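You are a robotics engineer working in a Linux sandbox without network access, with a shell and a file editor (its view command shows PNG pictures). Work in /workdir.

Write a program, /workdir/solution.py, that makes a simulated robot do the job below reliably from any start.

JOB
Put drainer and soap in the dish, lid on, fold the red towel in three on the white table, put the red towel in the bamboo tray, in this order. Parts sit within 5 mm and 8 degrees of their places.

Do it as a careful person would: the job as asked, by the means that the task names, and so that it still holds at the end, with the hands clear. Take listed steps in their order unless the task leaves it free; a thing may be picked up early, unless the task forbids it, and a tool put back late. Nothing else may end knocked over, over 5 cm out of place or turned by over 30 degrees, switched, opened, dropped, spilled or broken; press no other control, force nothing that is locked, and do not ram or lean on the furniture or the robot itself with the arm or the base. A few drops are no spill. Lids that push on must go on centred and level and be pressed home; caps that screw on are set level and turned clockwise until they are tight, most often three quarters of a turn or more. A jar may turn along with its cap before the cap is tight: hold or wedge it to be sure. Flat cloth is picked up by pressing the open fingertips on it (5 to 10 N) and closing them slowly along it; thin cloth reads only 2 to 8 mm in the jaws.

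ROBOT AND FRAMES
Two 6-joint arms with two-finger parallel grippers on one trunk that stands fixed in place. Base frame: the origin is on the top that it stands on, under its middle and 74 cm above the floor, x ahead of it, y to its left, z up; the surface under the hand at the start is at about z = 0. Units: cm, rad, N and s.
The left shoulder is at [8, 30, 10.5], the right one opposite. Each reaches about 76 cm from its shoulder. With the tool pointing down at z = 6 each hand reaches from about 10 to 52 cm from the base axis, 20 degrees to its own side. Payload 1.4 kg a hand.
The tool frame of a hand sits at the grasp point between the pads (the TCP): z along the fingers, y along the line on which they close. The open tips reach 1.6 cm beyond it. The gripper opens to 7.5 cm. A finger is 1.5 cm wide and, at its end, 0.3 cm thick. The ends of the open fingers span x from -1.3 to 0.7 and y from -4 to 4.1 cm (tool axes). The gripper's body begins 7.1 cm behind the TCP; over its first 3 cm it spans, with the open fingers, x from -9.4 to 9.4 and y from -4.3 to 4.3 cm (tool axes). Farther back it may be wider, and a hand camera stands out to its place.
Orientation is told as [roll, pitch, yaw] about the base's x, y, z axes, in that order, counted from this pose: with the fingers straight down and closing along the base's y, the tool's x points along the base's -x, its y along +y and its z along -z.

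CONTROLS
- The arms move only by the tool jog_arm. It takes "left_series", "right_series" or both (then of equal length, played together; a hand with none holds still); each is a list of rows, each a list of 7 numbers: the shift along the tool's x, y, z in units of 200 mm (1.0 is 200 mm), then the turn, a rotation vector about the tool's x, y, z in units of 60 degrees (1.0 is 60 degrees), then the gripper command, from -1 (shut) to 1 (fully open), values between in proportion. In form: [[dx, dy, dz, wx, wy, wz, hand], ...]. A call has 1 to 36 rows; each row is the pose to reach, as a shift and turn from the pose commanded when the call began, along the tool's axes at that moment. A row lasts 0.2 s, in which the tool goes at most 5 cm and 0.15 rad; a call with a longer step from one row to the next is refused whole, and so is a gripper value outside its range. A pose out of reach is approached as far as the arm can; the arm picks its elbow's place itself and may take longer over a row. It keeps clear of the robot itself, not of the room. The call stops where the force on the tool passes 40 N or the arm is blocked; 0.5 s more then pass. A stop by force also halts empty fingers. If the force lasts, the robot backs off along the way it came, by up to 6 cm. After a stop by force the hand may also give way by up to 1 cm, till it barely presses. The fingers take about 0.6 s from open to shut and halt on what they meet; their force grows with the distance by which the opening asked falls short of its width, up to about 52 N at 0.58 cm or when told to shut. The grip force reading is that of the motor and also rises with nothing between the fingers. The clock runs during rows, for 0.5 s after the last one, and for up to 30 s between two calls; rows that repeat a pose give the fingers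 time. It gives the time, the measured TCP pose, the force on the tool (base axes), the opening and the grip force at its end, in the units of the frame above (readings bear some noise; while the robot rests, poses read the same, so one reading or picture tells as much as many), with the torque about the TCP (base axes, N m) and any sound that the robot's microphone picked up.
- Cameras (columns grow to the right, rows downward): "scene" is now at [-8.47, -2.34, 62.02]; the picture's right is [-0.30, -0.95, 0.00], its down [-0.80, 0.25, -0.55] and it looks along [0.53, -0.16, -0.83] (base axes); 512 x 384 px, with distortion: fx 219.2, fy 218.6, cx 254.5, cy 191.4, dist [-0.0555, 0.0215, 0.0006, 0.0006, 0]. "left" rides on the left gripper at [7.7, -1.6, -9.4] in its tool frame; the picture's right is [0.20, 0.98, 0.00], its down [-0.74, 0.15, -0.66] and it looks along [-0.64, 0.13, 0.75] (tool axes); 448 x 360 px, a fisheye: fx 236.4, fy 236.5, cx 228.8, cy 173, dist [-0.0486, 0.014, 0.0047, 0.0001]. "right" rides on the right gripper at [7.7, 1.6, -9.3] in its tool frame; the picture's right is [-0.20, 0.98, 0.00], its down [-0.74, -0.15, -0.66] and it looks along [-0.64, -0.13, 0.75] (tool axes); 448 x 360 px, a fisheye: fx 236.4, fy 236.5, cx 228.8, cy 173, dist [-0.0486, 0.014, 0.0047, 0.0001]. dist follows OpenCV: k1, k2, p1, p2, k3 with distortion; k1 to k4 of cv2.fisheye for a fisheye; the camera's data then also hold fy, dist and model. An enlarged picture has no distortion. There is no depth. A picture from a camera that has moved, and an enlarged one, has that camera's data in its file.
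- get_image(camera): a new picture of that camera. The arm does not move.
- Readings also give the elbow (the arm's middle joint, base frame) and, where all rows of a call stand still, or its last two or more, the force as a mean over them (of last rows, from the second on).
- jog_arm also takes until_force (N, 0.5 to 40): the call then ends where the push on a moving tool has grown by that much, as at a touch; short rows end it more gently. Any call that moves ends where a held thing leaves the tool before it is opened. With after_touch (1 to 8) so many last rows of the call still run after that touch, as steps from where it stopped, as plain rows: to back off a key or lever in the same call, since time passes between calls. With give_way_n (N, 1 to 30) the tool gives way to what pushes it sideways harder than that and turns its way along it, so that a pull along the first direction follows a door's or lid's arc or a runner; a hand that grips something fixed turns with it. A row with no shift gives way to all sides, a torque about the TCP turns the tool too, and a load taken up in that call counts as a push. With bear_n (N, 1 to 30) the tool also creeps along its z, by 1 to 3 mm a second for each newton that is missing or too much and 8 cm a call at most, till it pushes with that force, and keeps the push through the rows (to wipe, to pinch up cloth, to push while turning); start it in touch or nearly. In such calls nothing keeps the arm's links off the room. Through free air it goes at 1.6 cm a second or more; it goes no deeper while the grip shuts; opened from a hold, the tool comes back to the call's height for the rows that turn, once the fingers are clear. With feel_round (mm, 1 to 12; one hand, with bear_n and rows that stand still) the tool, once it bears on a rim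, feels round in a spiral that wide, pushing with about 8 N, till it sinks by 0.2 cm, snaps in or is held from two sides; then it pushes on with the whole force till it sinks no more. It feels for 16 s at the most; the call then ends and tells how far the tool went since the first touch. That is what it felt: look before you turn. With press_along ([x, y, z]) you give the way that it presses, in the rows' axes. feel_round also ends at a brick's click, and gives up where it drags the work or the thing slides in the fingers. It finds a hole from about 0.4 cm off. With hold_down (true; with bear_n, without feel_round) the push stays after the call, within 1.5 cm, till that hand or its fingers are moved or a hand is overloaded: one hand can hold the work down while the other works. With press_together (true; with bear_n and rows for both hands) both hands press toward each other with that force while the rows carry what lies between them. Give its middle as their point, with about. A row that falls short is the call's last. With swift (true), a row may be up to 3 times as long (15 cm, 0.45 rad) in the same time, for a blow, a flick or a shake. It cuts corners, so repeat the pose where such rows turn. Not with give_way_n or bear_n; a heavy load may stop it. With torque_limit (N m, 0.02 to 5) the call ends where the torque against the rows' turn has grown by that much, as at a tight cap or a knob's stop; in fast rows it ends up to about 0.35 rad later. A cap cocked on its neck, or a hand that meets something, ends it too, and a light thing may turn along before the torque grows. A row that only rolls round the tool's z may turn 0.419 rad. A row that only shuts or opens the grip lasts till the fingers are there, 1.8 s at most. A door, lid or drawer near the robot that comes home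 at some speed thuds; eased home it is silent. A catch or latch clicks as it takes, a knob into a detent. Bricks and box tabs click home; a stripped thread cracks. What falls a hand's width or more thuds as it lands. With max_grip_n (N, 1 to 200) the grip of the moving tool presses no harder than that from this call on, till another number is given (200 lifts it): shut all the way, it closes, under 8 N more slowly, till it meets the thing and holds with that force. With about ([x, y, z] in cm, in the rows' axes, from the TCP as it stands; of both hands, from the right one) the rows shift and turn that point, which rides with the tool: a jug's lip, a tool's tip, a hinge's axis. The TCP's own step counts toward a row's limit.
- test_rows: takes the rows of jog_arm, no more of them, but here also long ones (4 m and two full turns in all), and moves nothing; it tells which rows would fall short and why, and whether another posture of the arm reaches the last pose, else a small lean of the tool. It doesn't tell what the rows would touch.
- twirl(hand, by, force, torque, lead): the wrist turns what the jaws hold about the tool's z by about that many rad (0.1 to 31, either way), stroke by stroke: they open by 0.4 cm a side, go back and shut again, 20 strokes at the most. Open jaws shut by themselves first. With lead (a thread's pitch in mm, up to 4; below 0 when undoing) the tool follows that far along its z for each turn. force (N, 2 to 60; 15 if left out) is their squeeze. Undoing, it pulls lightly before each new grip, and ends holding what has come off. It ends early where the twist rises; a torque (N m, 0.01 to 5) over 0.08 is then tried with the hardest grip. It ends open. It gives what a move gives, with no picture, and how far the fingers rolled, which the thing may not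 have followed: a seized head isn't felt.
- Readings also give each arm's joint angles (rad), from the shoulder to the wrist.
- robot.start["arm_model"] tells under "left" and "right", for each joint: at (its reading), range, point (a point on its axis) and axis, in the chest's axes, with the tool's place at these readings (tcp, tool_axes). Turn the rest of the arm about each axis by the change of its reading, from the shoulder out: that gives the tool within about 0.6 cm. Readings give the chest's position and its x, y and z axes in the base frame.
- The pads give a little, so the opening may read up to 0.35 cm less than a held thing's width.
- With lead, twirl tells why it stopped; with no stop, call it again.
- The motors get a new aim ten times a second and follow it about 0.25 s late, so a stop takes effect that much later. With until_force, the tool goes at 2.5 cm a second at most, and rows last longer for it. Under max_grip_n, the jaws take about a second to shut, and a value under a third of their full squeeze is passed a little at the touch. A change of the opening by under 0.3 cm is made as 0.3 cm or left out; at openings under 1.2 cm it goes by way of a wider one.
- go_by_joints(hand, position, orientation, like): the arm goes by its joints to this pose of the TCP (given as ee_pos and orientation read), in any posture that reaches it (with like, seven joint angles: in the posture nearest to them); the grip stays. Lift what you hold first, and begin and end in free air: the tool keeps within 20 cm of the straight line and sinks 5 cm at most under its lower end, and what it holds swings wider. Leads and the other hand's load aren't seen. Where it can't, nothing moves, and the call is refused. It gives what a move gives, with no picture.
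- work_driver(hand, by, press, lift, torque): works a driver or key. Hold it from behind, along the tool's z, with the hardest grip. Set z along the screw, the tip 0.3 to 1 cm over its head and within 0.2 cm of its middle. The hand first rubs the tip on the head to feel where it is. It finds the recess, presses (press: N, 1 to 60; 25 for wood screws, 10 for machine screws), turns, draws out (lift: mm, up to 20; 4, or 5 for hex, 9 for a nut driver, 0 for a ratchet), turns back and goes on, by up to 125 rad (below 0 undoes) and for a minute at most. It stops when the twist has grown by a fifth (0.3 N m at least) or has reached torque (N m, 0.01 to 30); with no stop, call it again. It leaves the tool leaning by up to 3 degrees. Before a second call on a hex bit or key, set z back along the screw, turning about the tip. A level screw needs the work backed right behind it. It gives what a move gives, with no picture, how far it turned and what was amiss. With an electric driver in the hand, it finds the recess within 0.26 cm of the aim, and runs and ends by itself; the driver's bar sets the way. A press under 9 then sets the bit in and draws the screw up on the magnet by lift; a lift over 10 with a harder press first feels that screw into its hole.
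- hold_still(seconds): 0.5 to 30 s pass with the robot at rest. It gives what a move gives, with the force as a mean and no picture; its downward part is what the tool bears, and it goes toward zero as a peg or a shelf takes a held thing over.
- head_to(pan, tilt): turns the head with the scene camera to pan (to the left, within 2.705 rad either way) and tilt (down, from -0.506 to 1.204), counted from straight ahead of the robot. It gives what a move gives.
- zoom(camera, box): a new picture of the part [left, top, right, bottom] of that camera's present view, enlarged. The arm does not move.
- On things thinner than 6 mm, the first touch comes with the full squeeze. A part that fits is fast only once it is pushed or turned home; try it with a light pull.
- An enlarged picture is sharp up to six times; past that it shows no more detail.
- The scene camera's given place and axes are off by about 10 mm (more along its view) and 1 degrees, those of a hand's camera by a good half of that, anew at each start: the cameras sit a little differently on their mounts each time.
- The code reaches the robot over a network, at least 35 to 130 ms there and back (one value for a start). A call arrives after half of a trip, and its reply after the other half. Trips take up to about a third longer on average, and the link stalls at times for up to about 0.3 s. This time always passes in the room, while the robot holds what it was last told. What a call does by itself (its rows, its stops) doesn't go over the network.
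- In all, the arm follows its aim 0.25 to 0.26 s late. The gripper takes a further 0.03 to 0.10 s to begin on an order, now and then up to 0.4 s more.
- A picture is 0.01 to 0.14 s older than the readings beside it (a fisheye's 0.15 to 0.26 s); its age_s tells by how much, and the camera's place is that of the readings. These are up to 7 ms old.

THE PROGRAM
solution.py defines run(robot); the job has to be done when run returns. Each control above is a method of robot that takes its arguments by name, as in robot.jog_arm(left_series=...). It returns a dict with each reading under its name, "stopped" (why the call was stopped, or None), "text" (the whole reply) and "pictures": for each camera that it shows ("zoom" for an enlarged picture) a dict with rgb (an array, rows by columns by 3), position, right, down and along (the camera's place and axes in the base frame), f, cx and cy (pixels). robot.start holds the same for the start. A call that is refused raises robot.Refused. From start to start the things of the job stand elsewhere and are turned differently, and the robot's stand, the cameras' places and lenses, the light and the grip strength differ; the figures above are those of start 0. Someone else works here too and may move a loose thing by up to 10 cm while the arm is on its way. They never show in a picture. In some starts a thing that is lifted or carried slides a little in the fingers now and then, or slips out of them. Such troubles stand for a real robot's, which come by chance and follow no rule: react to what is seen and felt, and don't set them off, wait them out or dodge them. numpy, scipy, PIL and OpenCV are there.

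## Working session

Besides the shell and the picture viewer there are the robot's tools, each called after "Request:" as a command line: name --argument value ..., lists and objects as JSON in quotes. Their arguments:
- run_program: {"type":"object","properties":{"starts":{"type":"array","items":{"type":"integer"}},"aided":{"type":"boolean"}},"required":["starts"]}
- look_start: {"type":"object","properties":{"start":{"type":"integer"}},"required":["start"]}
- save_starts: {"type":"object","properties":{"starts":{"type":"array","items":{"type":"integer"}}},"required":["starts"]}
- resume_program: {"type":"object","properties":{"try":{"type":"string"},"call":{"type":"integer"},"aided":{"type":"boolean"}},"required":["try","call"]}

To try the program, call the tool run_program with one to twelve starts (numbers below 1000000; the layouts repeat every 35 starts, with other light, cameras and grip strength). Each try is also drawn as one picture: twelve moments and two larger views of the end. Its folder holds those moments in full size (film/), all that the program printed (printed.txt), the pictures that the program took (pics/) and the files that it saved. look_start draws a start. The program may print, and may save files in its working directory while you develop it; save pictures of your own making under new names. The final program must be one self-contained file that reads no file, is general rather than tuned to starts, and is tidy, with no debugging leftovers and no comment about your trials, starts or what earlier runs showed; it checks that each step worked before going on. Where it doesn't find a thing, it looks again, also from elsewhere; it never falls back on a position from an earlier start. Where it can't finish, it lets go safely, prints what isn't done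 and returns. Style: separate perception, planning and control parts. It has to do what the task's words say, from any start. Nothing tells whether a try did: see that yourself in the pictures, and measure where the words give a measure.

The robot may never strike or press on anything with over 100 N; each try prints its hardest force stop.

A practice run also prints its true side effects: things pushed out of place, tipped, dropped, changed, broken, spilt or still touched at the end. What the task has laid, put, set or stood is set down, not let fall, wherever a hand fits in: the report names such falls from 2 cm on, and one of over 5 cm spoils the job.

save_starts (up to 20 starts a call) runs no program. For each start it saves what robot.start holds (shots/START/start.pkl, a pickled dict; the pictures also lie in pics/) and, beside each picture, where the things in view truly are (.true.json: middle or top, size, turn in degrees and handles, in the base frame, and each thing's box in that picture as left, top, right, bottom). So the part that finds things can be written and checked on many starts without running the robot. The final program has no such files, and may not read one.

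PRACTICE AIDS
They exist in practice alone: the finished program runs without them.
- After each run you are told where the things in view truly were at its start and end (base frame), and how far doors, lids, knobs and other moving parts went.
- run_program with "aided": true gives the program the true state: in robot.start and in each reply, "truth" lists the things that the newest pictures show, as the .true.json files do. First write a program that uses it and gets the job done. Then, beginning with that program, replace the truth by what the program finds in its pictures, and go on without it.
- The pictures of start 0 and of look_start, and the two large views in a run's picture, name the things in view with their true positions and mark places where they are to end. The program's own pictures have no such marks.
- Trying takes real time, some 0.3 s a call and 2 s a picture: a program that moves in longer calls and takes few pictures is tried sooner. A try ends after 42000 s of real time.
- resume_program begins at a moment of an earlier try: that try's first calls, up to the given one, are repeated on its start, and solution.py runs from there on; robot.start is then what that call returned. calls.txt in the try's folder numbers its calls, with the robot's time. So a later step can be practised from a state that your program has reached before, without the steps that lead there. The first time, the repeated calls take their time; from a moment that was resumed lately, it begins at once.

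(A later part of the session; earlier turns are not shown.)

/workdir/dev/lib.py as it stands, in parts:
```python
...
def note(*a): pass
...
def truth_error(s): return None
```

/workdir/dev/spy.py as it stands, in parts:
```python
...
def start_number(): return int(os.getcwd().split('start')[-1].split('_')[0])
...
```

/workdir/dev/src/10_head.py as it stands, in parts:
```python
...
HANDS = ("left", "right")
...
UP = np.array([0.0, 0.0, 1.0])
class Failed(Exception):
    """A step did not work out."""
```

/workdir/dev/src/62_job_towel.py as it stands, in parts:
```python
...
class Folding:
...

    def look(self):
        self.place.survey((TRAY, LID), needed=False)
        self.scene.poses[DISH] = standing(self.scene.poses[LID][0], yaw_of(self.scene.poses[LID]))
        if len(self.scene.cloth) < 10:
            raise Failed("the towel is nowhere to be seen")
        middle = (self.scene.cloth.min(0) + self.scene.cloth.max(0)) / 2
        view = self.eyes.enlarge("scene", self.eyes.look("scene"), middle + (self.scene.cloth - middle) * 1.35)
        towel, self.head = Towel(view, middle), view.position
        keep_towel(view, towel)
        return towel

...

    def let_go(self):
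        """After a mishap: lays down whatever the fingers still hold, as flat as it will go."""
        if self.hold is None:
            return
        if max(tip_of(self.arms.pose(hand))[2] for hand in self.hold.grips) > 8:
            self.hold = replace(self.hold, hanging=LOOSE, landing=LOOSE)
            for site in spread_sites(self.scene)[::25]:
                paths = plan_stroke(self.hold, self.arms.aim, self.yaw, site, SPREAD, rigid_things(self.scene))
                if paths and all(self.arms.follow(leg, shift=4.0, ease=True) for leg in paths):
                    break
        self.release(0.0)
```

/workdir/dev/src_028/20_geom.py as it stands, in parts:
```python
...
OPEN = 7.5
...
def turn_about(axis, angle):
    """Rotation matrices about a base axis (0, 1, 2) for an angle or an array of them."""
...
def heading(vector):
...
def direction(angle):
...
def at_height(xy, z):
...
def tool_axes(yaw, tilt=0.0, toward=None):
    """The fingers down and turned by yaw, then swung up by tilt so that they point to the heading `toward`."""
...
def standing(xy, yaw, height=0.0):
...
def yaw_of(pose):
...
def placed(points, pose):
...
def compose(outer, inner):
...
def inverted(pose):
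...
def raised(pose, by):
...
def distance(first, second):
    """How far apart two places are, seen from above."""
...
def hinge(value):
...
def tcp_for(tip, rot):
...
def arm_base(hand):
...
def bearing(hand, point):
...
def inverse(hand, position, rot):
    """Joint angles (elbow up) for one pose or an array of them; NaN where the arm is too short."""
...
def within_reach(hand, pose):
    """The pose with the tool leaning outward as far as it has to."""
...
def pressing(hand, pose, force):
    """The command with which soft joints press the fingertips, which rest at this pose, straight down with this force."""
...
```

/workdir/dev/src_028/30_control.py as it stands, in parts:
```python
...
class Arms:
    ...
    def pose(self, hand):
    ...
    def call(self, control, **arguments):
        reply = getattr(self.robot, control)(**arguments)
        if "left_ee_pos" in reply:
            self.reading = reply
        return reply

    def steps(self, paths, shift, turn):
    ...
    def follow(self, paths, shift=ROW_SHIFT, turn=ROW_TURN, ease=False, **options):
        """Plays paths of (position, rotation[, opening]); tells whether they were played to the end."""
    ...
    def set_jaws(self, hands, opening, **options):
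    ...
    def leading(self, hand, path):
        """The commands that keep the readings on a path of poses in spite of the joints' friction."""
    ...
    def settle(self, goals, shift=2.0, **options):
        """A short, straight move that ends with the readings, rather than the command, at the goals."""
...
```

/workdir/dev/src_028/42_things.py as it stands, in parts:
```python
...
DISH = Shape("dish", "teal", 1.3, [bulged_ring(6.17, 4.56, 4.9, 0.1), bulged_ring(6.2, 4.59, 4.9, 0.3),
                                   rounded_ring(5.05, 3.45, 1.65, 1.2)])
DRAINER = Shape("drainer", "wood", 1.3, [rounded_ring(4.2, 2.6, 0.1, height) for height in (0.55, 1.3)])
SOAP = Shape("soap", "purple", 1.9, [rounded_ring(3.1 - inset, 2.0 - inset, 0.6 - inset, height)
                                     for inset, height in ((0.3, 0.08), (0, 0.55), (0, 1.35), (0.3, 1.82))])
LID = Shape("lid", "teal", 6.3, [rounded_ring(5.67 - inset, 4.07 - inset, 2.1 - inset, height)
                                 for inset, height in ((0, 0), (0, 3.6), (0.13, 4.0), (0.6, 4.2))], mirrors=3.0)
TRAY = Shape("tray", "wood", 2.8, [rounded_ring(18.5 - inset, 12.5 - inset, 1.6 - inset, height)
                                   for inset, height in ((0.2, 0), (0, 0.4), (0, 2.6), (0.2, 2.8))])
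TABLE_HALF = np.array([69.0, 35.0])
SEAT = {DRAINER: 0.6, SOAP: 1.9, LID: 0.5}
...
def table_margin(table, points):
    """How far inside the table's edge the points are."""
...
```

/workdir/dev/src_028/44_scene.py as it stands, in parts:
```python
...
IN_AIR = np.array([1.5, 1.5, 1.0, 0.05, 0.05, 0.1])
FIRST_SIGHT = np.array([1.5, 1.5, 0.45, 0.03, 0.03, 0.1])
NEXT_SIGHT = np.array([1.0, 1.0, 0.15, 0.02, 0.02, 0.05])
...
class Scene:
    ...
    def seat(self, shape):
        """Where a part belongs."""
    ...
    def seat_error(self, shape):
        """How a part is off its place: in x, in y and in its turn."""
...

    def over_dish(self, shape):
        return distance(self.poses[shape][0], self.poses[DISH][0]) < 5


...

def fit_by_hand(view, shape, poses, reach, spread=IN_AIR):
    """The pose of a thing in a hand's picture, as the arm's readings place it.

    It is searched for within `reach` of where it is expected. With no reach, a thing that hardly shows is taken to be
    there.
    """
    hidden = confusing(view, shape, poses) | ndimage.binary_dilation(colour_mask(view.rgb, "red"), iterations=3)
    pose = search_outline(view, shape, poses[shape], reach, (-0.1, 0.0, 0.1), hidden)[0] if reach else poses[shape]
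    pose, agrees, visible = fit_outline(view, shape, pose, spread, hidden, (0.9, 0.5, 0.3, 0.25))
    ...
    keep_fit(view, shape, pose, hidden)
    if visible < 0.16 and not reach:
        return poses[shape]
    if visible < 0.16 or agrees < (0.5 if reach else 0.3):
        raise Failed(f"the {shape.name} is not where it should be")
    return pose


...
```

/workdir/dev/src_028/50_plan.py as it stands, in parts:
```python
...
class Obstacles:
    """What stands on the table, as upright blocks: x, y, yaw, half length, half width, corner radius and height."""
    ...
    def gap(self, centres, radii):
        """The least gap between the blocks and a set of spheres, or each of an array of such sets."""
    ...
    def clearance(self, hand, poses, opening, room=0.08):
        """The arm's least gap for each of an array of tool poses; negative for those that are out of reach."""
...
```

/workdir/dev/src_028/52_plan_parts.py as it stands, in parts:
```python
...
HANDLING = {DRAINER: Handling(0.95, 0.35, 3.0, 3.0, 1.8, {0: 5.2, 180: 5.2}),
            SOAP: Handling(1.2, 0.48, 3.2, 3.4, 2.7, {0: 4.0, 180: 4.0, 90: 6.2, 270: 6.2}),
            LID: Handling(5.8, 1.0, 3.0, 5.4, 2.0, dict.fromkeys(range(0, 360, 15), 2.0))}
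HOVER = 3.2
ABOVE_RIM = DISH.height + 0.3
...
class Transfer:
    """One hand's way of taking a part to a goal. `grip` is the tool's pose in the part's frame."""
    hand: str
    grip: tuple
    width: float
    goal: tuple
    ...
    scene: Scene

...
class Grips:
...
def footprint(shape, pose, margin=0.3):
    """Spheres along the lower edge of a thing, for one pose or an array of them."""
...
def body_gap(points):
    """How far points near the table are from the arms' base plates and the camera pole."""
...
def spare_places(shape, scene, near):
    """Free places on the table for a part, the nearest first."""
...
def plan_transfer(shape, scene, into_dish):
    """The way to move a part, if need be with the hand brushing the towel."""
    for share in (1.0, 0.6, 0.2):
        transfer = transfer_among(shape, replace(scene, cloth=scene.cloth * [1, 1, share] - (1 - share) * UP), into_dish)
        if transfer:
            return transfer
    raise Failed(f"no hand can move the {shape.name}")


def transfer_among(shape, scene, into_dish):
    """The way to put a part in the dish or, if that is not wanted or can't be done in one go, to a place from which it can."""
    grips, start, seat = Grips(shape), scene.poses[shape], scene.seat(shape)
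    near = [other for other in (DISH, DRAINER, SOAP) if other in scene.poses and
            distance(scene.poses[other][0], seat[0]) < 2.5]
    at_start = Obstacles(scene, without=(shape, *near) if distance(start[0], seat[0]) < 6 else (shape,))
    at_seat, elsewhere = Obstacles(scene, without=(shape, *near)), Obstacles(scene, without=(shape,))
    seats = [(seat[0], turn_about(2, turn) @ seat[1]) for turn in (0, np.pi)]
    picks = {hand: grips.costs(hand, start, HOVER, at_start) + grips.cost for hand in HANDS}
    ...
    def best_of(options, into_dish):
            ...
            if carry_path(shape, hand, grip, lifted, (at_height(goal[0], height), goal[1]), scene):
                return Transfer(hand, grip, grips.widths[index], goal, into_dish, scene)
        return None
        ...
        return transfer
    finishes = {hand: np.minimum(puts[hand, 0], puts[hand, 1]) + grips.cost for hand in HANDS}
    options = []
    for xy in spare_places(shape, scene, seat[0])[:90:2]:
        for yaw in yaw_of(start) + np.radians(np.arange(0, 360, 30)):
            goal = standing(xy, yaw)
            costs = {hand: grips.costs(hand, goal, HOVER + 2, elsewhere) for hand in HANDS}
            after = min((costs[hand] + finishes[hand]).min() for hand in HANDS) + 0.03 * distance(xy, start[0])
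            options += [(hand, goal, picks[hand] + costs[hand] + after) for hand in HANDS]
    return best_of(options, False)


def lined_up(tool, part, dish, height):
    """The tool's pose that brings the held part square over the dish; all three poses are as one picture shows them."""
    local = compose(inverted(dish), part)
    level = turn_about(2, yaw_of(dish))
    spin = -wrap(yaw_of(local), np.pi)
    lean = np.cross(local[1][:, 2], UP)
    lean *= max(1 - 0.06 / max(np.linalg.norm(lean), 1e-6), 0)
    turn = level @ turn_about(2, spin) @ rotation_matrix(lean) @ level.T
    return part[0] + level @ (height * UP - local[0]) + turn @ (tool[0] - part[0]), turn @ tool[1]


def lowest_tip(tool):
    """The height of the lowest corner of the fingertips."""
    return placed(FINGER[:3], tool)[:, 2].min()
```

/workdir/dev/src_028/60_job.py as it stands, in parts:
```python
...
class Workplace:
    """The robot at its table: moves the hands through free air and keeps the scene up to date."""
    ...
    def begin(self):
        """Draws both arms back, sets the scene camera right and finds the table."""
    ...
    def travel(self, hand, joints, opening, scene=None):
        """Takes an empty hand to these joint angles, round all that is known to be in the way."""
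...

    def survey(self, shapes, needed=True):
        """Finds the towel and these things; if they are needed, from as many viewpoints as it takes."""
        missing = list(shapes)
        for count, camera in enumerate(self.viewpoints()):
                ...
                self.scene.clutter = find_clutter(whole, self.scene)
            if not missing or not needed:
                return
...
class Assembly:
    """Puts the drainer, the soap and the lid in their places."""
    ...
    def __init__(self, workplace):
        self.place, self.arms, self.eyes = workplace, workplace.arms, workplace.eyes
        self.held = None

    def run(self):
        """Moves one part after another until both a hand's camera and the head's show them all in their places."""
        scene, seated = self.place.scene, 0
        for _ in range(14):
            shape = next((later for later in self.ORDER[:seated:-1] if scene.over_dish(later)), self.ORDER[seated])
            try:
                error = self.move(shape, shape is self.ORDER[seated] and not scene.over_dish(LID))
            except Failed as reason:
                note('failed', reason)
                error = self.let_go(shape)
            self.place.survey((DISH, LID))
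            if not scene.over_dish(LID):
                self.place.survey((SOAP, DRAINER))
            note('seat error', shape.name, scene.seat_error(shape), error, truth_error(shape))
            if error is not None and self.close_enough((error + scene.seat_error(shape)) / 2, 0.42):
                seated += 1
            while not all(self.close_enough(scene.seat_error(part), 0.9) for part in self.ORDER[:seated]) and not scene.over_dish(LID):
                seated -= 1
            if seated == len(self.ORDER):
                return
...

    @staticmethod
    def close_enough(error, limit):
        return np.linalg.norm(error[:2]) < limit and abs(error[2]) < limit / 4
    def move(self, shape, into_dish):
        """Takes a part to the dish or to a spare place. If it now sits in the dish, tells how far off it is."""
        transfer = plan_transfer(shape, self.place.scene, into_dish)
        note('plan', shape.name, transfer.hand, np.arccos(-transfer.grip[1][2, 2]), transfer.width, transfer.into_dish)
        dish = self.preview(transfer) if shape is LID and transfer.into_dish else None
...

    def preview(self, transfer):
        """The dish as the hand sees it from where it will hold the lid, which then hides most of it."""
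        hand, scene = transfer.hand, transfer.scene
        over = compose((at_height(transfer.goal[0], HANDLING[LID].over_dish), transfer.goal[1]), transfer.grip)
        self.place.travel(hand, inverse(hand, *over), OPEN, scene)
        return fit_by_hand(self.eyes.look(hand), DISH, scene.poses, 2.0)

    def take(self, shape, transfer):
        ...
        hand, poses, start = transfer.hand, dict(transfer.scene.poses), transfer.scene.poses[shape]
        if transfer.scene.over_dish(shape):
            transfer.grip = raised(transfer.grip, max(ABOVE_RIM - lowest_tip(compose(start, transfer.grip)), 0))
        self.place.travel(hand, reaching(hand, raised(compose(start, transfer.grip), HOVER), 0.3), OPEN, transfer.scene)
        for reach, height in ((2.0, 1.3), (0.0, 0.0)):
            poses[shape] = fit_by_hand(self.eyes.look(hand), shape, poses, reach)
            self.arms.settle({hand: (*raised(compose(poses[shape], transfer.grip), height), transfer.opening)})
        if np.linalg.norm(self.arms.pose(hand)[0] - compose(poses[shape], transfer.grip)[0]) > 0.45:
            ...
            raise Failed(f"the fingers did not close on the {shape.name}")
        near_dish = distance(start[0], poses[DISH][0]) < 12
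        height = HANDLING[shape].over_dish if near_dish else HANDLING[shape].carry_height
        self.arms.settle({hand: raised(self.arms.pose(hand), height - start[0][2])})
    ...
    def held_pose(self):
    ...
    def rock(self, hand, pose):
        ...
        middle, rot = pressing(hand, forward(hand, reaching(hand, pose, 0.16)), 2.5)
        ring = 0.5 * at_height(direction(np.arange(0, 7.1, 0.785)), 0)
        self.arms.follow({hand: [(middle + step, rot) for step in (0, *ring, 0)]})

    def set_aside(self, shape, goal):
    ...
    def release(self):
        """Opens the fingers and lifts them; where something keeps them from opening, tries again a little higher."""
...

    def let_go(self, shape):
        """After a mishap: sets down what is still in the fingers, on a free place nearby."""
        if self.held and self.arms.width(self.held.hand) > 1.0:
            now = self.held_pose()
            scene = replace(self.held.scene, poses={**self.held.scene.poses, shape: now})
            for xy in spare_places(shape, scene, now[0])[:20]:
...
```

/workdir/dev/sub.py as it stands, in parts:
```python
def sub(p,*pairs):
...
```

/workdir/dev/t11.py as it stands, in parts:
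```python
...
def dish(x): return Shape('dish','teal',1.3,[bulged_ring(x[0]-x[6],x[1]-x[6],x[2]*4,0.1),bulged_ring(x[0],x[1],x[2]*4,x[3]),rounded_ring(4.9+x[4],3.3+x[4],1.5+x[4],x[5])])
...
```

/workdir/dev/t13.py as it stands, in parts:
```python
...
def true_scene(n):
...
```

```bash
cd /workdir/dev && cp -r src src_030
python3 - <<'E'
from sub import sub
sub('src/44_scene.py',
('''    def over_dish(self, shape):
        return distance(self.poses[shape][0], self.poses[DISH][0]) < 5
''','''    def in_dish(self, shape):
        """Whether the part's middle is within the dish's rim."""
        return np.all(np.abs(placed(self.poses[shape][0], inverted(self.poses[DISH]))[:2]) < DISH.half - 1.2)

    def on_dish(self, shape):
        """Whether any of the part lies over the dish."""
        points = placed(0.9 * shape.points, compose(inverted(self.poses[DISH]), self.poses[shape]))
        return np.all(np.abs(points[:, :2]) < DISH.half - 0.5, 1).any()
'''),
('FIRST_SIGHT = np','ASKEW = np.array([1.5, 1.5, 1.0, 0.13, 0.13, 0.15])\nFIRST_SIGHT = np'))
sub('src/30_control.py',
('''        reply = getattr(self.robot, control)(**arguments)
''','''        try:
            reply = getattr(self.robot, control)(**arguments)
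        except self.robot.Refused as reason:
            raise Failed(f"the robot refused {control}: {reason}") from reason
'''))
sub('src/52_plan_parts.py',
('''    """The way to move a part, if need be with the hand brushing the towel."""
    for share in (1.0, 0.6, 0.2):
        transfer = transfer_among(shape, replace(scene, cloth=scene.cloth * [1, 1, share] - (1 - share) * UP), into_dish)
        if transfer:
            return transfer
    raise Failed(f"no hand can move the {shape.name}")
''','''    """The way to move a part, if need be with the hand brushing the towel; or None."""
    scenes = (replace(scene, cloth=scene.cloth * [1, 1, share] - (1 - share) * UP) for share in (1.0, 0.6, 0.2))
    return next(filter(None, (transfer_among(shape, flatter, into_dish) for flatter in scenes)), None)


def beside_dish(shape, scene):
    """What is in the way of a hand that holds this part within the dish's rim."""
    return Obstacles(scene, without=[shape] + [other for other in (DISH, DRAINER, SOAP) if scene.in_dish(other)])
'''),
('''    near = [other for other in (DISH, DRAINER, SOAP) if other in scene.poses and
            distance(scene.poses[other][0], seat[0]) < 2.5]
    at_start = Obstacles(scene, without=(shape, *near) if distance(start[0], seat[0]) < 6 else (shape,))
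    at_seat, elsewhere = Obstacles(scene, without=(shape, *near)), Obstacles(scene, without=(shape,))
''','''    at_seat, elsewhere = beside_dish(shape, scene), Obstacles(scene, without=(shape,))
    at_start = at_seat if scene.in_dish(shape) else elsewhere
'''),
('''    finishes = {hand: np.minimum(puts[hand, 0], puts[hand, 1]) + grips.cost for hand in HANDS}
    options = []
    for xy in spare_places(shape, scene, seat[0])[:90:2]:
        for yaw in yaw_of(start) + np.radians(np.arange(0, 360, 30)):
            goal = standing(xy, yaw)
            costs = {hand: grips.costs(hand, goal, HOVER + 2, elsewhere) for hand in HANDS}
            after = min((costs[hand] + finishes[hand]).min() for hand in HANDS) + 0.03 * distance(xy, start[0])
            options += [(hand, goal, picks[hand] + costs[hand] + after) for hand in HANDS]
    return best_of(options, False)
''','''    finishes = {hand: np.minimum(puts[hand, 0], puts[hand, 1]) + grips.cost for hand in HANDS}
    if not into_dish:
        finishes = {hand: np.minimum(cost, 10) for hand, cost in finishes.items()}
    if not (np.isfinite(list(picks.values())).any() and np.isfinite(list(finishes.values())).any()):
        return None
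    for places in np.array_split(spare_places(shape, scene, seat[0])[:90:2], 3):
        options = []
        for xy, turn in itertools.product(places, np.radians(np.arange(-150, 181, 30))):
            goal = standing(xy, yaw_of(start) + turn)
            costs = {hand: grips.costs(hand, goal, HOVER + 2, elsewhere) for hand in HANDS}
            after = min((costs[hand] + finishes[hand]).min() for hand in HANDS) + 0.03 * distance(xy, start[0])
            options += [(hand, goal, picks[hand] + costs[hand] + after) for hand in HANDS]
        transfer = best_of(options, False)
        if transfer:
            return transfer
    return None


def room_round(shape, scene, shifts=np.zeros(3)):
    """The gap, seen from above, between a part and the other things; also for each of an array of shifts of the part."""
    position, rot = scene.poses[shape]
    return Obstacles(scene, without=(shape,)).gap(*footprint(shape, (at_height(position, -20.0) + shifts, rot), 0.0))


def plan_nudge(shape, scene):
    """The hand, the orientation of its shut fingers, and the shift by which they draw a part into the clear."""
    top = raised(scene.poses[shape], shape.height)[0]
    shifts = at_height(np.concatenate([length * direction(np.radians(np.arange(0, 360, 20))) for length in (3, 5, 8)]), 0.0)
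    rooms = np.array([room_round(shape, scene, share * shifts) for share in np.linspace(0, 1, 5)])
    cost = hinge(3.5 - rooms[-1]) + 3 * hinge(np.minimum(rooms[0], 0.5) - rooms.min(0)) + 0.1 * distance(shifts, (0, 0))
    cost += hinge(6 - np.minimum(table_margin(scene.table, top + shifts), body_gap(top + shifts)))
    obstacles, options = Obstacles(scene, without=(DISH, DRAINER, SOAP)), []
    for hand, tilt, roll in itertools.product(HANDS, np.arange(0, 1.01, 0.1), (0.0, -0.8, 0.8)):
        rot = tool_axes(bearing(hand, top) + roll, tilt, bearing(hand, top))
        gaps = [obstacles.clearance(hand, (tcp_for(tips, rot), rot), 0.0, room=0.12)
                for tips in np.broadcast_arrays(top + HOVER * UP, top, top + shifts)]
        reach = distance(top + shifts, arm_base(hand))
        total = cost + tilt + 0.3 * abs(roll) + 0.3 * (hinge(reach - 42) + hinge(18 - reach))
        total = np.where(np.min(gaps, 0) > 0, total, np.inf)
        options.append((total.min(), hand, rot, shifts[total.argmin()]))
    best = min(options, key=lambda option: option[0])
    if not np.isfinite(best[0]):
        raise Failed(f"no hand can move the {shape.name}")
    return best[1:]
'''))
sub('src/60_job.py',
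('''    def survey(self, shapes, needed=True):
        """Finds the towel and these things; if they are needed, from as many viewpoints as it takes."""
''','''    def survey(self, needed, optional=()):
        """Finds the towel and these things, the needed ones from as many viewpoints as it takes."""
'''),
('missing = list(shapes)','missing = [*needed, *optional]'),
('if not missing or not needed:','if not set(missing) & set(needed):'),
('''        for _ in range(14):
            shape = next((later for later in self.ORDER[:seated:-1] if scene.over_dish(later)), self.ORDER[seated])
            try:
                error = self.move(shape, shape is self.ORDER[seated] and not scene.over_dish(LID))
            except Failed as reason:
                note('failed', reason)
                error = self.let_go(shape)
            self.place.survey((DISH, LID))
            if not scene.over_dish(LID):
                self.place.survey((SOAP, DRAINER))
            note('seat error', shape.name, scene.seat_error(shape), error, truth_error(shape))
            if error is not None and self.close_enough((error + scene.seat_error(shape)) / 2, 0.42):
                seated += 1
            while not all(self.close_enough(scene.seat_error(part), 0.9) for part in self.ORDER[:seated]) and not scene.over_dish(LID):
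                seated -= 1
''','''        for _ in range(24):
            shape = next((later for later in self.ORDER[:seated:-1] if scene.on_dish(later)), self.ORDER[seated])
            try:
                error = self.move(shape, shape is self.ORDER[seated] and not scene.on_dish(LID))
            except Failed as reason:
                note('failed', reason)
                error = self.let_go()
            self.look()
            note('seat error', shape.name, scene.seat_error(shape), error, truth_error(shape))
            if error is not None and self.close_enough((error + scene.seat_error(shape)) / 2, 0.42):
                seated += 1
            while not all(self.close_enough(scene.seat_error(part), 0.9) for part in self.ORDER[:seated]) and not scene.on_dish(LID):
                seated -= 1
'''),
('''    @staticmethod
    def close_enough''','''    def look(self):
        """Finds the dish and those parts that no other one covers."""
        self.place.survey((LID,), (DISH,))
        if not self.place.scene.on_dish(LID):
            self.place.survey((SOAP, DISH), (DRAINER,))
            if not self.place.scene.on_dish(SOAP):
                self.place.survey((DRAINER,))

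    @staticmethod
    def close_enough'''),
('''        transfer = plan_transfer(shape, self.place.scene, into_dish)
''','''        scene = self.place.scene
        free = shape is LID or (self.misses < 3 and (scene.in_dish(shape) or not scene.on_dish(shape)))
        transfer = free and plan_transfer(shape, scene, into_dish)
        if not transfer:
            return self.make_room(shape)
'''),
('''    def preview(self, transfer):''','''    def make_room(self, shape):
        """For a part that can't be moved as things stand: takes the lid out of the way, or draws the part into the clear."""
        scene, self.misses = self.place.scene, 0
        if shape is LID:
            raise Failed("no hand can move the lid")
        if min(distance(scene.poses[LID][0], scene.poses[other][0]) for other in (shape, DISH)) < 13:
            self.move(LID, False)
        else:
            self.nudge(shape, *plan_nudge(shape, scene))

    def nudge(self, shape, hand, rot, shift):
        """Presses the shut fingers on the part and draws it along."""
        scene = self.place.scene
        note('nudge', shape.name, hand, np.arccos(-rot[2, 2]), shift)
        touching = tcp_for(raised(scene.poses[shape], shape.height)[0], rot), rot
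        self.place.travel(hand, inverse(hand, *raised(touching, HOVER)), OPEN)
        seen = fit_by_hand(self.eyes.look(hand), shape, scene.poses, 2.0, ASKEW, sure=0.3)
        touching = tcp_for(placed(shape.height * UP, seen), rot), rot
        self.arms.set_jaws([hand], 0.0)
        self.arms.settle({hand: raised(touching, 0.8)}, shift=1.0)
        path = [within_reach(hand, (touching[0] + share * (shift - 0.5 * UP), rot)) for share in np.linspace(0, 1.3, 6)]
        self.arms.follow({hand: [pressing(hand, pose, 7.0) for pose in path[:1] + path]}, shift=0.8)
        note('nudged', self.arms.pose(hand)[0] - touching[0], self.arms.reading[hand + '_wrist_force'])
        self.arms.settle({hand: within_reach(hand, raised(self.arms.pose(hand), HOVER))}, shift=1.5)

    def preview(self, transfer):'''),
('''        over = compose((at_height(transfer.goal[0], HANDLING[LID].over_dish), transfer.goal[1]), transfer.grip)
        self.place.travel(hand, inverse(hand, *over), OPEN, scene)
''','''        high, low = (compose((at_height(transfer.goal[0], height), transfer.goal[1]), transfer.grip)
                     for height in (HANDLING[LID].over_dish, ABOVE_RIM))
        self.place.travel(hand, inverse(hand, *high), OPEN, scene)
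        self.arms.settle({hand: low})
'''),
('''        if transfer.scene.over_dish(shape):
            transfer.grip''','''        self.misses += 1
        if transfer.scene.in_dish(shape):
            transfer.grip'''),
('''fit_by_hand(self.eyes.look(hand), shape, poses, reach)
''','''fit_by_hand(self.eyes.look(hand), shape, poses, reach, ASKEW if transfer.scene.on_dish(shape) else IN_AIR)
'''),
('''        near_dish = distance(start[0], poses[DISH][0]) < 12
''','''        near_dish, self.misses = distance(start[0], poses[DISH][0]) < 12, 0
'''),
('''        self.held = None

    def run''','''        self.held, self.misses = None, 0

    def run'''),
('''    def let_go(self, shape):''','''    def let_go(self):'''),
('''            now = self.held_pose()
''','''            shape, now = self.held.shape, self.held_pose()
'''))
sub('src/52_plan_parts.py',('''    hand: str
    grip: tuple''','''    shape: Shape
    hand: str
    grip: tuple'''),('return Transfer(hand,','return Transfer(shape, hand,'))
sub('src/44_scene.py',('reach, spread=IN_AIR):','reach, spread=IN_AIR, sure=0.5):'),('(0.5 if reach else 0.3)','(sure if reach else 0.3)'))
sub('src/62_job_towel.py',("self.place.survey((TRAY, LID), needed=False)","self.place.survey((), (TRAY, LID))"))
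E
grep -n "over_dish(" src/*.py; cat exp/p1.py; cat fake.py | head -60
```

```text
@guarded
def run(robot):
    place=Workplace(robot); place.begin(); place.survey((TRAY, DISH, LID, SOAP, DRAINER)); Assembly(place).run()
    note('DONE', [truth_error(s) for s in Assembly.ORDER])
"""kinematic stand-in for the robot, to catch slips in the code before a real try"""
import pickle,sys,os,numpy as np,copy,time
src=open('/workdir/solution.py').read(); G={'__name__':'sol'}; exec(compile(src,'solution.py','exec'),G); globals().update({k:v for k,v in G.items() if not k.startswith('__')})
import json
class Fake:
    class Refused(Exception): pass
    def __init__(s,n):
        s.start=pickle.load(open(f'/workdir/shots/{n}/start.pkl','rb')); s.start['truth']=json.load(open(f'/workdir/shots/{n}/pics/000_scene.true.json'))['things']; s.r=dict(s.start); s.r['stopped']=None; s.r['text']=''
    def pose(s,h): return np.array(s.r[h+'_ee_pos']),Rotation.from_euler('xyz',s.r[h+'_orientation']).as_matrix()@DOWN
    def jog_arm(s,**kw):
        s.r=dict(s.r); n=0; Q={}
        for h in HANDS:
            rows=kw.get(h+'_series')
            if not rows: continue
            p0,R0=s.pose(h); assert len(rows)<=36; n=len(rows); Q[h]=[]; last=np.zeros(7)
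            for k,row in enumerate(np.array(rows)):
                assert np.linalg.norm(row[:3]-last[:3])*20<5.001; last=row
                p=p0+R0@row[:3]*20; R=R0@rotation_matrix(row[3:6]*np.pi/3); q=inverse(h,p,R); Q[h].append(q)
                if joint_room(q)<-0.03: print('SHORT',h,k,p.round(1),q.round(2))
            if 'bear_n' in kw: p=at_height(p,0.7)
            s.r[h+'_ee_pos']=p.tolist(); s.r[h+'_orientation']=Rotation.from_matrix(R@DOWN).as_euler('xyz').tolist(); s.r[h+'_joint angles']=np.insert(inverse(h,p,R),2,0).tolist(); s.r[h+'_width']=max((row[6]+1)*3.75,0.4)
        S=[arm_spheres(h,np.array(Q.get(h,[np.delete(s.r[h+'_joint angles'],2)]*n))) for h in HANDS]; g=[sphere_gap(*S).min(),own_gap(S[0]).min(),own_gap(S[1]).min()]
        if min(g)<1: print('GAP',np.round(g,1),'at',s.r['time'])
        s.r['time']+=0.2*n+0.5; return s.r
    def head_to(s,**kw): return s.r
    def get_image(s,camera):
        p=dict(s.start['pictures'][camera])
        if camera!='scene':
            p0=np.array(s.start[camera+'_ee_pos']); R0=Rotation.from_euler('xyz',s.start[camera+'_orientation']).as_matrix()@DOWN; p1,R1=s.pose(camera); M=R1@R0.T
            p['position']=p1+M@(np.array(p['position'])-p0)
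            for k in ('right','down','along'): p[k]=M@np.array(p[k])
        return dict(pictures={camera:p},text='',stopped=None)
    def zoom(s,camera,box): return dict(pictures={'zoom':s.start['pictures'][camera]},text='',stopped=None)
if __name__=='__main__':
    n=int(sys.argv[1]); d=f'/tmp/fake_start{n}'; os.makedirs(d,exist_ok=True); os.chdir(d); f=Fake(n%35)
    if len(sys.argv)>2: exec(sys.argv[2])
    G['run'](f); print(open('out.txt').read())
```

```bash
cd /workdir/dev && python3 - <<'E'
from sub import sub
sub('src/60_job.py',
('missing = [*needed, *optional]','missing = [shape for shape in THINGS if shape in (*needed, *optional)]'),
('''        if min(distance(scene.poses[LID][0], scene.poses[other][0]) for other in (shape, DISH)) < 13:
''','''        if distance(scene.poses[LID][0], scene.poses[DISH][0]) < 12.5 and (scene.in_dish(shape) or room_round(shape, scene) > 2.5):
'''),
('''        ring = 0.5 * at_height(direction(np.arange(0, 7.1, 0.785)), 0)
        self.arms.follow({hand: [(middle + step, rot) for step in (0, *ring, 0)]})
''','''        ring = 0.42 * at_height(direction(np.arange(0, 7.1, 0.785)), 0)
        self.arms.follow({hand: self.arms.leading(hand, [within_reach(hand, (middle + step, rot)) for step in (0, *ring, 0)])})
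'''))
sub('src/42_things.py',('TABLE_HALF = np','THINGS = (TRAY, DISH, LID, SOAP, DRAINER)\nTABLE_HALF = np'))
E
cat > exp/p3.py <<'E'
class Dropping(Assembly):
    def carry(self, shape, goal):
        if shape in self.todo:
            self.todo.remove(shape); r = self.rng
            off = r.uniform(1.5, 8.5) * direction(heading(self.held_pose()[0] - goal[0]) + r.uniform(-0.5, 0.5))
            super().carry(shape, (goal[0] + at_height(off, 0), turn_about(2, r.uniform(-0.5, 0.5)) @ goal[1]))
            self.arms.set_jaws([self.held.hand], OPEN); self.arms.set_jaws([self.held.hand], 0.0) if shape is not LID else None
            self.release(); raise Failed(f'DROPPED {shape.name} {off}')
        super().carry(shape, goal)
@guarded
def run(robot):
    place=Workplace(robot); place.begin(); place.survey(THINGS); A = Dropping(place); n = start_number()
    A.rng = np.random.default_rng(n); A.todo = [] if n < 140 else [[DRAINER, SOAP], [DRAINER, LID], [SOAP, LID]][n % 3]
    try: A.run()
    finally: note('PARTS', [truth_error(s) for s in Assembly.ORDER])
E
cat > t38.py <<'E'
from t13 import *
for n,ch in ((4,{DISH:(34.1,-27.67,None),DRAINER:(33.03,-35.69,-1.25)}),(29,{DRAINER:(42.99,-27.34,-0.46)}),(16,{DRAINER:(52.7,-38.8,0.08)}),(33,{DRAINER:(54,6.5,None)})):
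    sc=true_scene(n)
    for sh,(x,y,t) in ch.items(): sc.poses[sh]=standing((x,y),yaw_of(sc.poses[sh]) if t is None else yaw_of(sc.poses[DISH])+t)
    t0=time.time(); tr=plan_transfer(DRAINER,sc,True); t1=time.time(); h,r,s=plan_nudge(DRAINER,sc)
    print(n,sc.in_dish(DRAINER),sc.on_dish(DRAINER),room_round(DRAINER,sc),bool(tr),h,np.arccos(-r[2,2]),s,t1-t0,time.time()-t1)
    sc.poses[DRAINER]=(sc.poses[DRAINER][0]+s,sc.poses[DRAINER][1]); tr=plan_transfer(DRAINER,sc,True); print('  then',tr and (tr.hand,tr.into_dish))
E
python3 t38.py; ./mk.sh p3
```

```text
4 False False -1.3447971695023027 False right 0.0 [-0.87 -4.92  0.  ] 0.06955456733703613 0.6048009395599365
  then ('right', True)
29 False False -0.8636037881741361 False right 0.0 [ 2.5  -4.33  0.  ] 0.03793001174926758 0.7240447998046875
  then ('right', True)
16 False False -0.131748827022807 False right 0.2 [-7.52 -2.74  0.  ] 0.02741694450378418 0.5648908615112305
  then ('right', True)
33 False False 5.3092891246939535 True left 0.39999999999999997 [-8.  0.  0.] 0.01079249382019043 0.6716244220733643
  then ('right', True)
```

Request:
run_program --starts '[68,103,45,39,140,141,142,143,144,145,146,147]' --aided true

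```text
start 68: the program ran to its end; ended at 472 s after 518 calls; force stops 0; side effects: none; picture: runs/031_start68/film.png
truly, at the start (base frame, cm): teal soap dish middle [55.4, -7.5, 0.7], turned -146.0 degrees; slatted soap drainer middle [49.3, 6.4, 0.7], turned -156.0 degrees; purple soap bar middle [34.1, -0.1, 1.0], turned 1.0 degrees; teal china lid middle [21.4, -14.1, 3.2], turned 85.0 degrees; red towel middle [32.0, 22.3, 2.0], its own corners [[42.1, 32.2, 0.3], [27.3, 27.1, 0.3], [22.2, 22.8, 3.0], [41.5, 12.7, 0.3]], 26% lying open; white table top [27.1, 20.7, 0.0], turned 101.0 degrees; bamboo tray inside top [21.7, 58.9, 0.6], turned 95.0 degrees; succulent middle [11.2, -44.6, 5.3], turned 101.0 degrees; bamboo tray middle [21.7, 58.9, 1.4], turned 95.0 degrees
truly, at the end (base frame, cm): teal soap dish middle [55.2, -8.0, 0.7], turned -145.0 degrees; slatted soap drainer middle [55.0, -7.9, 1.3], turned -144.0 degrees; purple soap bar middle [55.4, -7.7, 2.9], turned 34.0 degrees; teal china lid middle [55.3, -7.8, 3.7], turned 35.0 degrees; red towel middle [32.0, 22.3, 2.0], its own corners [[42.1, 32.2, 0.3], [27.3, 27.1, 0.3], [22.2, 22.8, 3.0], [41.5, 12.7, 0.3]], 26% lying open; white table top [27.1, 20.7, 0.0], turned 101.0 degrees; bamboo tray inside top [21.7, 58.9, 0.6], turned 95.0 degrees

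start 103: the program ran to its end; ended at 168 s after 187 calls; force stops 0; side effects: none; picture: runs/031_start103/film.png
truly, at the start (base frame, cm): teal soap dish middle [55.4, -7.5, 0.7], turned -146.0 degrees; slatted soap drainer middle [49.3, 6.4, 0.7], turned -156.0 degrees; purple soap bar middle [34.1, -0.1, 1.0], turned 1.0 degrees; teal china lid middle [21.4, -14.1, 3.2], turned 85.0 degrees; red towel middle [32.0, 22.3, 2.0], its own corners [[42.1, 32.2, 0.3], [27.3, 27.1, 0.3], [22.2, 22.8, 3.0], [41.5, 12.7, 0.3]], 26% lying open; white table top [27.1, 20.7, 0.0], turned 101.0 degrees; bamboo tray inside top [21.7, 58.9, 0.6], turned 95.0 degrees; succulent middle [11.2, -44.6, 5.3], turned 101.0 degrees; bamboo tray middle [21.7, 58.9, 1.4], turned 95.0 degrees
truly, at the end (base frame, cm): teal soap dish middle [55.3, -7.5, 0.7], turned -145.0 degrees; slatted soap drainer middle [55.3, -7.4, 1.3], turned -147.0 degrees; purple soap bar middle [55.1, -7.4, 2.9], turned 35.0 degrees; teal china lid middle [55.4, -7.3, 3.7], turned 35.0 degrees; red towel middle [32.0, 22.3, 2.0], its own corners [[42.1, 32.2, 0.3], [27.3, 27.1, 0.3], [22.2, 22.8, 3.0], [41.5, 12.7, 0.3]], 26% lying open; white table top [27.1, 20.7, 0.0], turned 101.0 degrees; bamboo tray inside top [21.7, 58.9, 0.6], turned 95.0 degrees

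start 45: the program ran to its end; ended at 118 s after 139 calls; force stops 0; side effects: none; picture: runs/031_start45/film.png
truly, at the start (base frame, cm): teal soap dish middle [48.6, -33.4, 0.7], turned -10.0 degrees; slatted soap drainer middle [56.7, -14.0, 0.7], turned 60.0 degrees; purple soap bar middle [52.5, 6.5, 1.0], turned -20.0 degrees; teal china lid middle [25.7, -23.4, 3.2], turned -7.0 degrees; red towel middle [33.5, 8.6, 1.9], its own corners [[41.0, 21.0, 0.5], [27.5, 12.1, 0.3], [16.9, -1.7, 2.8], [44.5, 2.0, 0.3]], 28% lying open; white table top [25.1, 8.1, 0.0], turned 100.0 degrees; bamboo tray inside top [31.0, 43.9, 0.6], turned 109.0 degrees; bamboo tray middle [31.0, 43.9, 1.4], turned 109.0 degrees; succulent middle [8.0, -56.8, 5.3], turned 100.0 degrees
truly, at the end (base frame, cm): teal soap dish middle [48.6, -33.4, 0.7], turned -10.0 degrees; slatted soap drainer middle [48.5, -33.5, 1.3], turned -10.0 degrees; purple soap bar middle [48.4, -33.3, 2.9], turned -11.0 degrees; teal china lid middle [48.7, -33.6, 3.7], turned -10.0 degrees; red towel middle [33.5, 8.6, 1.9], its own corners [[41.0, 21.0, 0.5], [27.5, 12.1, 0.3], [16.9, -1.7, 2.8], [44.5, 2.0, 0.3]], 28% lying open; white table top [25.1, 8.1, 0.0], turned 100.0 degrees; bamboo tray inside top [31.0, 43.9, 0.6], turned 109.0 degrees

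start 39: the program ran to its end; ended at 82 s after 96 calls; force stops 0; side effects: none; picture: runs/031_start39/film.png
truly, at the start (base frame, cm): teal soap dish middle [34.1, -27.7, 0.7], turned 71.0 degrees; slatted soap drainer middle [32.9, -40.6, 0.7], turned -3.0 degrees; purple soap bar middle [48.1, -9.6, 1.0], turned 65.0 degrees; teal china lid middle [17.7, -12.4, 3.2], turned -131.0 degrees; red towel middle [34.2, 5.8, 2.0], its own corners [[47.5, 10.2, 0.8], [32.1, 12.5, 0.3], [25.8, 12.1, 3.2], [38.1, -6.6, 0.3]], 27% lying open; white table top [26.8, 7.5, 0.0], turned 76.0 degrees; bamboo tray inside top [36.1, 45.9, 0.6], turned 88.0 degrees; bamboo tray middle [36.1, 45.9, 1.4], turned 88.0 degrees
truly, at the end (base frame, cm): teal soap dish middle [34.4, -27.8, 0.7], turned 71.0 degrees; purple soap bar middle [34.3, -27.7, 2.9], turned 71.0 degrees; teal china lid middle [34.5, -27.7, 3.7], turned -110.0 degrees; red towel middle [34.2, 5.8, 2.0], its own corners [[47.5, 10.2, 0.8], [32.1, 12.5, 0.3], [25.8, 12.1, 3.2], [38.1, -6.6, 0.3]], 27% lying open; white table top [26.8, 7.5, 0.0], turned 76.0 degrees; bamboo tray inside top [36.1, 45.9, 0.6], turned 88.0 degrees

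start 140: the program ran to its end; ended at 474 s after 493 calls; force stops 0; side effects: none; picture: runs/031_start140/film.png
truly, at the start (base frame, cm): teal soap dish middle [36.2, -34.8, 0.7], turned 57.0 degrees; slatted soap drainer middle [46.4, -19.6, 0.7], turned 160.0 degrees; purple soap bar middle [35.4, -11.2, 1.0], turned -110.0 degrees; teal china lid middle [18.6, -16.9, 3.2], turned -149.0 degrees; red towel middle [43.0, 4.0, 1.8], its own corners [[56.0, 10.4, 0.3], [40.1, 10.7, 0.3], [22.4, 2.6, 0.5], [48.8, -9.4, 0.3]], 33% lying open; white table top [31.8, 7.7, 0.0], turned 76.0 degrees; bamboo tray inside top [47.2, 46.7, 0.6], turned 97.0 degrees; bamboo tray middle [47.2, 46.7, 1.4], turned 97.0 degrees
truly, at the end (base frame, cm): teal soap dish middle [36.2, -34.8, 0.7], turned 57.0 degrees; slatted soap drainer middle [36.4, -35.2, 1.2], turned -122.0 degrees; purple soap bar middle [32.4, -31.7, 1.8], turned -111.0 degrees; teal china lid middle [26.4, -29.7, 4.2], turned -123.0 degrees; red towel middle [43.0, 4.0, 1.8], its own corners [[56.0, 10.4, 0.3], [40.1, 10.7, 0.3], [22.4, 2.6, 0.5], [48.8, -9.4, 0.3]], 33% lying open; white table top [31.8, 7.7, 0.0], turned 76.0 degrees; bamboo tray inside top [47.2, 46.7, 0.6], turned 97.0 degrees

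start 141: the program ran to its end; ended at 152 s after 166 calls; force stops 0; side effects: none; picture: runs/031_start141/film.png
truly, at the start (base frame, cm): teal soap dish middle [29.5, -15.7, 0.7], turned 160.0 degrees; slatted soap drainer middle [28.7, 4.7, 0.7], turned 119.0 degrees; purple soap bar middle [47.3, -7.7, 1.0], turned 30.0 degrees; teal china lid middle [14.7, 13.3, 3.2], turned -87.0 degrees; red towel middle [52.7, 8.2, 2.0], its own corners [[66.3, 2.8, 0.7], [55.3, 14.6, 0.3], [37.9, 21.7, 1.7], [48.6, -3.7, 0.3]], 29% lying open; white table top [45.7, 22.0, 0.0], turned 32.0 degrees; bamboo tray inside top [78.5, 42.1, 0.6], turned 44.0 degrees; bamboo tray middle [78.5, 42.1, 1.4], turned 44.0 degrees
truly, at the end (base frame, cm): teal soap dish middle [29.6, -15.4, 0.7], turned 160.0 degrees; slatted soap drainer middle [29.3, -15.4, 1.3], turned -20.0 degrees; purple soap bar middle [29.6, -15.2, 2.9], turned -19.0 degrees; teal china lid middle [29.5, -15.2, 3.7], turned -19.0 degrees; red towel middle [52.6, 8.2, 2.0], its own corners [[66.3, 2.8, 0.8], [55.3, 14.6, 0.3], [37.9, 21.7, 1.7], [48.6, -3.7, 0.3]], 29% lying open; white table top [45.7, 22.0, 0.0], turned 32.0 degrees; bamboo tray inside top [78.5, 42.1, 0.6], turned 44.0 degrees

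start 142: the program ran to its end; ended at 163 s after 167 calls; force stops 0; side effects: none; picture: runs/031_start142/film.png
truly, at the start (base frame, cm): teal soap dish middle [20.4, -21.2, 0.7], turned -87.0 degrees; slatted soap drainer middle [21.9, 5.6, 0.7], turned 129.0 degrees; purple soap bar middle [42.7, -1.4, 1.0], turned -75.0 degrees; teal china lid middle [10.0, -7.6, 3.2], turned -128.0 degrees; red towel middle [35.0, 20.1, 2.0], its own corners [[46.5, 28.5, 2.3], [32.3, 26.8, 0.3], [16.9, 23.0, 4.4], [39.8, 7.5, 0.3]], 29% lying open; white table top [27.0, 24.4, 0.0], turned 56.0 degrees; bamboo tray inside top [55.7, 54.8, 0.6], turned 52.0 degrees; bamboo tray middle [55.7, 54.8, 1.4], turned 52.0 degrees
truly, at the end (base frame, cm): teal soap dish middle [19.9, -21.2, 0.7], turned -87.0 degrees; slatted soap drainer middle [19.8, -21.4, 1.3], turned 94.0 degrees; purple soap bar middle [20.2, -21.4, 2.9], turned -89.0 degrees; teal china lid middle [19.7, -21.3, 3.7], turned -87.0 degrees; red towel middle [35.0, 20.1, 2.0], its own corners [[46.5, 28.5, 2.3], [32.3, 26.8, 0.3], [16.9, 23.0, 4.4], [39.8, 7.5, 0.3]], 29% lying open; white table top [27.0, 24.4, 0.0], turned 56.0 degrees; bamboo tray inside top [55.7, 54.8, 0.6], turned 52.0 degrees

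start 143: the program ran to its end; ended at 455 s after 528 calls; force stops 0; side effects: none; picture: runs/031_start143/film.png
truly, at the start (base frame, cm): teal soap dish middle [30.4, -19.6, 0.7], turned 174.0 degrees; slatted soap drainer middle [43.7, -16.0, 0.7], turned 56.0 degrees; purple soap bar middle [50.6, -0.8, 1.0], turned -154.0 degrees; teal china lid middle [48.5, -35.7, 3.2], turned 175.0 degrees; red towel middle [35.9, 7.8, 2.0], its own corners [[48.0, 16.0, 0.9], [32.0, 13.4, 0.3], [16.5, 4.5, 2.7], [43.4, -2.6, 0.3]], 29% lying open; white table top [24.8, 5.7, 0.0], turned 89.0 degrees; bamboo tray inside top [37.3, 33.7, 0.6], turned 97.0 degrees; bamboo tray middle [37.3, 33.7, 1.4], turned 97.0 degrees
truly, at the end (base frame, cm): teal soap dish middle [30.4, -19.0, 0.7], turned 173.0 degrees; slatted soap drainer middle [30.4, -19.0, 1.3], turned -7.0 degrees; purple soap bar middle [30.1, -18.4, 2.9], turned 174.0 degrees; teal china lid middle [39.1, -38.2, 3.2], turned -123.0 degrees; red towel middle [35.9, 7.8, 2.0], its own corners [[48.0, 16.0, 0.9], [32.0, 13.4, 0.3], [16.5, 4.5, 2.7], [43.4, -2.6, 0.3]], 29% lying open; white table top [24.8, 5.7, 0.0], turned 89.0 degrees; bamboo tray inside top [37.3, 33.7, 0.6], turned 97.0 degrees

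start 144: the program ran to its end; ended at 245 s after 331 calls; force stops 0; side effects: none; picture: runs/031_start144/film.png
truly, at the start (base frame, cm): teal soap dish middle [34.1, -27.7, 0.7], turned 71.0 degrees; slatted soap drainer middle [32.9, -40.6, 0.7], turned -3.0 degrees; purple soap bar middle [48.1, -9.6, 1.0], turned 65.0 degrees; teal china lid middle [17.7, -12.4, 3.2], turned -131.0 degrees; red towel middle [34.2, 5.8, 2.0], its own corners [[47.5, 10.2, 0.8], [32.1, 12.5, 0.3], [25.8, 12.1, 3.2], [38.1, -6.6, 0.3]], 27% lying open; white table top [26.8, 7.5, 0.0], turned 76.0 degrees; bamboo tray inside top [36.1, 45.9, 0.6], turned 88.0 degrees; bamboo tray middle [36.1, 45.9, 1.4], turned 88.0 degrees
truly, at the end (base frame, cm): teal soap dish middle [34.1, -27.6, 0.7], turned 71.0 degrees; purple soap bar middle [34.0, -27.5, 2.9], turned 71.0 degrees; teal china lid middle [34.2, -27.4, 3.7], turned -109.0 degrees; red towel middle [34.2, 5.8, 2.0], its own corners [[47.5, 10.2, 0.8], [32.1, 12.5, 0.3], [25.8, 12.1, 3.2], [38.1, -6.6, 0.3]], 27% lying open; white table top [26.8, 7.5, 0.0], turned 76.0 degrees; bamboo tray inside top [36.1, 45.9, 0.6], turned 88.0 degrees

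start 145: the program ran to its end; ended at 1288 s after 1447 calls; force stops 0; side effects: none; picture: runs/031_start145/film.png
truly, at the start (base frame, cm): teal soap dish middle [21.1, -16.4, 0.7], turned 158.0 degrees; slatted soap drainer middle [41.8, -44.5, 0.7], turned -177.0 degrees; purple soap bar middle [36.4, -21.0, 1.0], turned -88.0 degrees; teal china lid middle [50.3, -22.2, 3.2], turned 103.0 degrees; red towel middle [35.7, 5.6, 2.0], its own corners [[49.5, 8.9, 0.4], [34.1, 12.3, 0.3], [28.0, 11.3, 3.3], [37.4, -7.2, 0.3]], 26% lying open; white table top [30.7, 6.9, 0.0], turned 77.0 degrees; bamboo tray inside top [40.4, 37.5, 0.6], turned 59.0 degrees; bamboo tray middle [40.4, 37.5, 1.4], turned 59.0 degrees
truly, at the end (base frame, cm): teal soap dish middle [21.1, -16.4, 0.7], turned 158.0 degrees; slatted soap drainer middle [23.9, -28.8, 2.6], turned -175.0 degrees; purple soap bar middle [36.4, -21.0, 1.0], turned -88.0 degrees; teal china lid middle [50.3, -22.2, 3.2], turned 103.0 degrees; red towel middle [35.7, 5.6, 2.0], its own corners [[49.5, 8.9, 0.4], [34.1, 12.3, 0.3], [28.0, 11.3, 3.3], [37.4, -7.2, 0.3]], 26% lying open; white table top [30.7, 6.9, 0.0], turned 77.0 degrees; bamboo tray inside top [40.4, 37.5, 0.6], turned 59.0 degrees; bamboo tray middle [40.4, 37.5, 1.4], turned 59.0 degrees

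start 146: the program ran to its end; ended at 279 s after 290 calls; force stops 0; side effects: none; picture: runs/031_start146/film.png
truly, at the start (base frame, cm): teal soap dish middle [23.3, -24.7, 0.7], turned 15.0 degrees; slatted soap drainer middle [37.9, -11.5, 0.7], turned -37.0 degrees; purple soap bar middle [50.6, 2.7, 1.0], turned 177.0 degrees; teal china lid middle [19.2, -0.2, 3.2], turned 144.0 degrees; red towel middle [32.6, 15.6, 1.9], its own corners [[47.0, 16.3, 0.9], [33.4, 22.8, 0.3], [13.4, 22.6, 0.3], [31.3, 3.1, 0.3]], 31% lying open; white table top [25.2, 21.0, 0.0], turned 59.0 degrees; bamboo tray inside top [43.1, 44.3, 0.6], turned 58.0 degrees; bamboo tray middle [43.1, 44.3, 1.4], turned 58.0 degrees
truly, at the end (base frame, cm): teal soap dish middle [23.3, -24.7, 0.7], turned 16.0 degrees; slatted soap drainer middle [23.3, -24.6, 1.3], turned 16.0 degrees; purple soap bar middle [23.4, -24.5, 2.9], turned -163.0 degrees; teal china lid middle [23.5, -24.5, 3.7], turned -164.0 degrees; red towel middle [32.6, 15.6, 1.9], its own corners [[47.0, 16.3, 0.9], [33.4, 22.8, 0.3], [13.4, 22.6, 0.3], [31.3, 3.1, 0.3]], 31% lying open; white table top [25.2, 21.0, 0.0], turned 59.0 degrees; bamboo tray inside top [43.1, 44.3, 0.6], turned 58.0 degrees

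start 147: the program ran to its end; ended at 173 s after 198 calls; force stops 0; side effects: none; picture: runs/031_start147/film.png
truly, at the start (base frame, cm): teal soap dish middle [39.5, -22.0, 0.7], turned 25.0 degrees; slatted soap drainer middle [41.2, -43.0, 0.7], turned 160.0 degrees; purple soap bar middle [53.1, -18.9, 1.0], turned 2.0 degrees; teal china lid middle [21.5, -33.6, 3.2], turned -57.0 degrees; red towel middle [34.9, -0.7, 2.0], its own corners [[47.7, 5.5, 1.0], [32.0, 5.6, 0.3], [24.2, 4.8, 2.4], [38.8, -12.7, 0.3]], 26% lying open; white table top [30.5, -0.2, 0.0], turned 87.0 degrees; bamboo tray inside top [38.9, 30.7, 0.6], turned 80.0 degrees; bamboo tray middle [38.9, 30.7, 1.4], turned 80.0 degrees
truly, at the end (base frame, cm): teal soap dish middle [39.5, -22.0, 0.7], turned 25.0 degrees; purple soap bar middle [39.3, -21.8, 2.9], turned 23.0 degrees; teal china lid middle [39.7, -22.1, 3.7], turned 24.0 degrees; red towel middle [34.9, -0.7, 2.0], its own corners [[47.7, 5.5, 1.0], [32.0, 5.6, 0.3], [24.2, 4.8, 2.4], [38.8, -12.7, 0.3]], 26% lying open; white table top [30.5, -0.2, 0.0], turned 87.0 degrees; bamboo tray inside top [38.9, 30.7, 0.6], turned 80.0 degrees; bamboo tray middle [38.9, 30.7, 1.4], turned 80.0 degrees
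```

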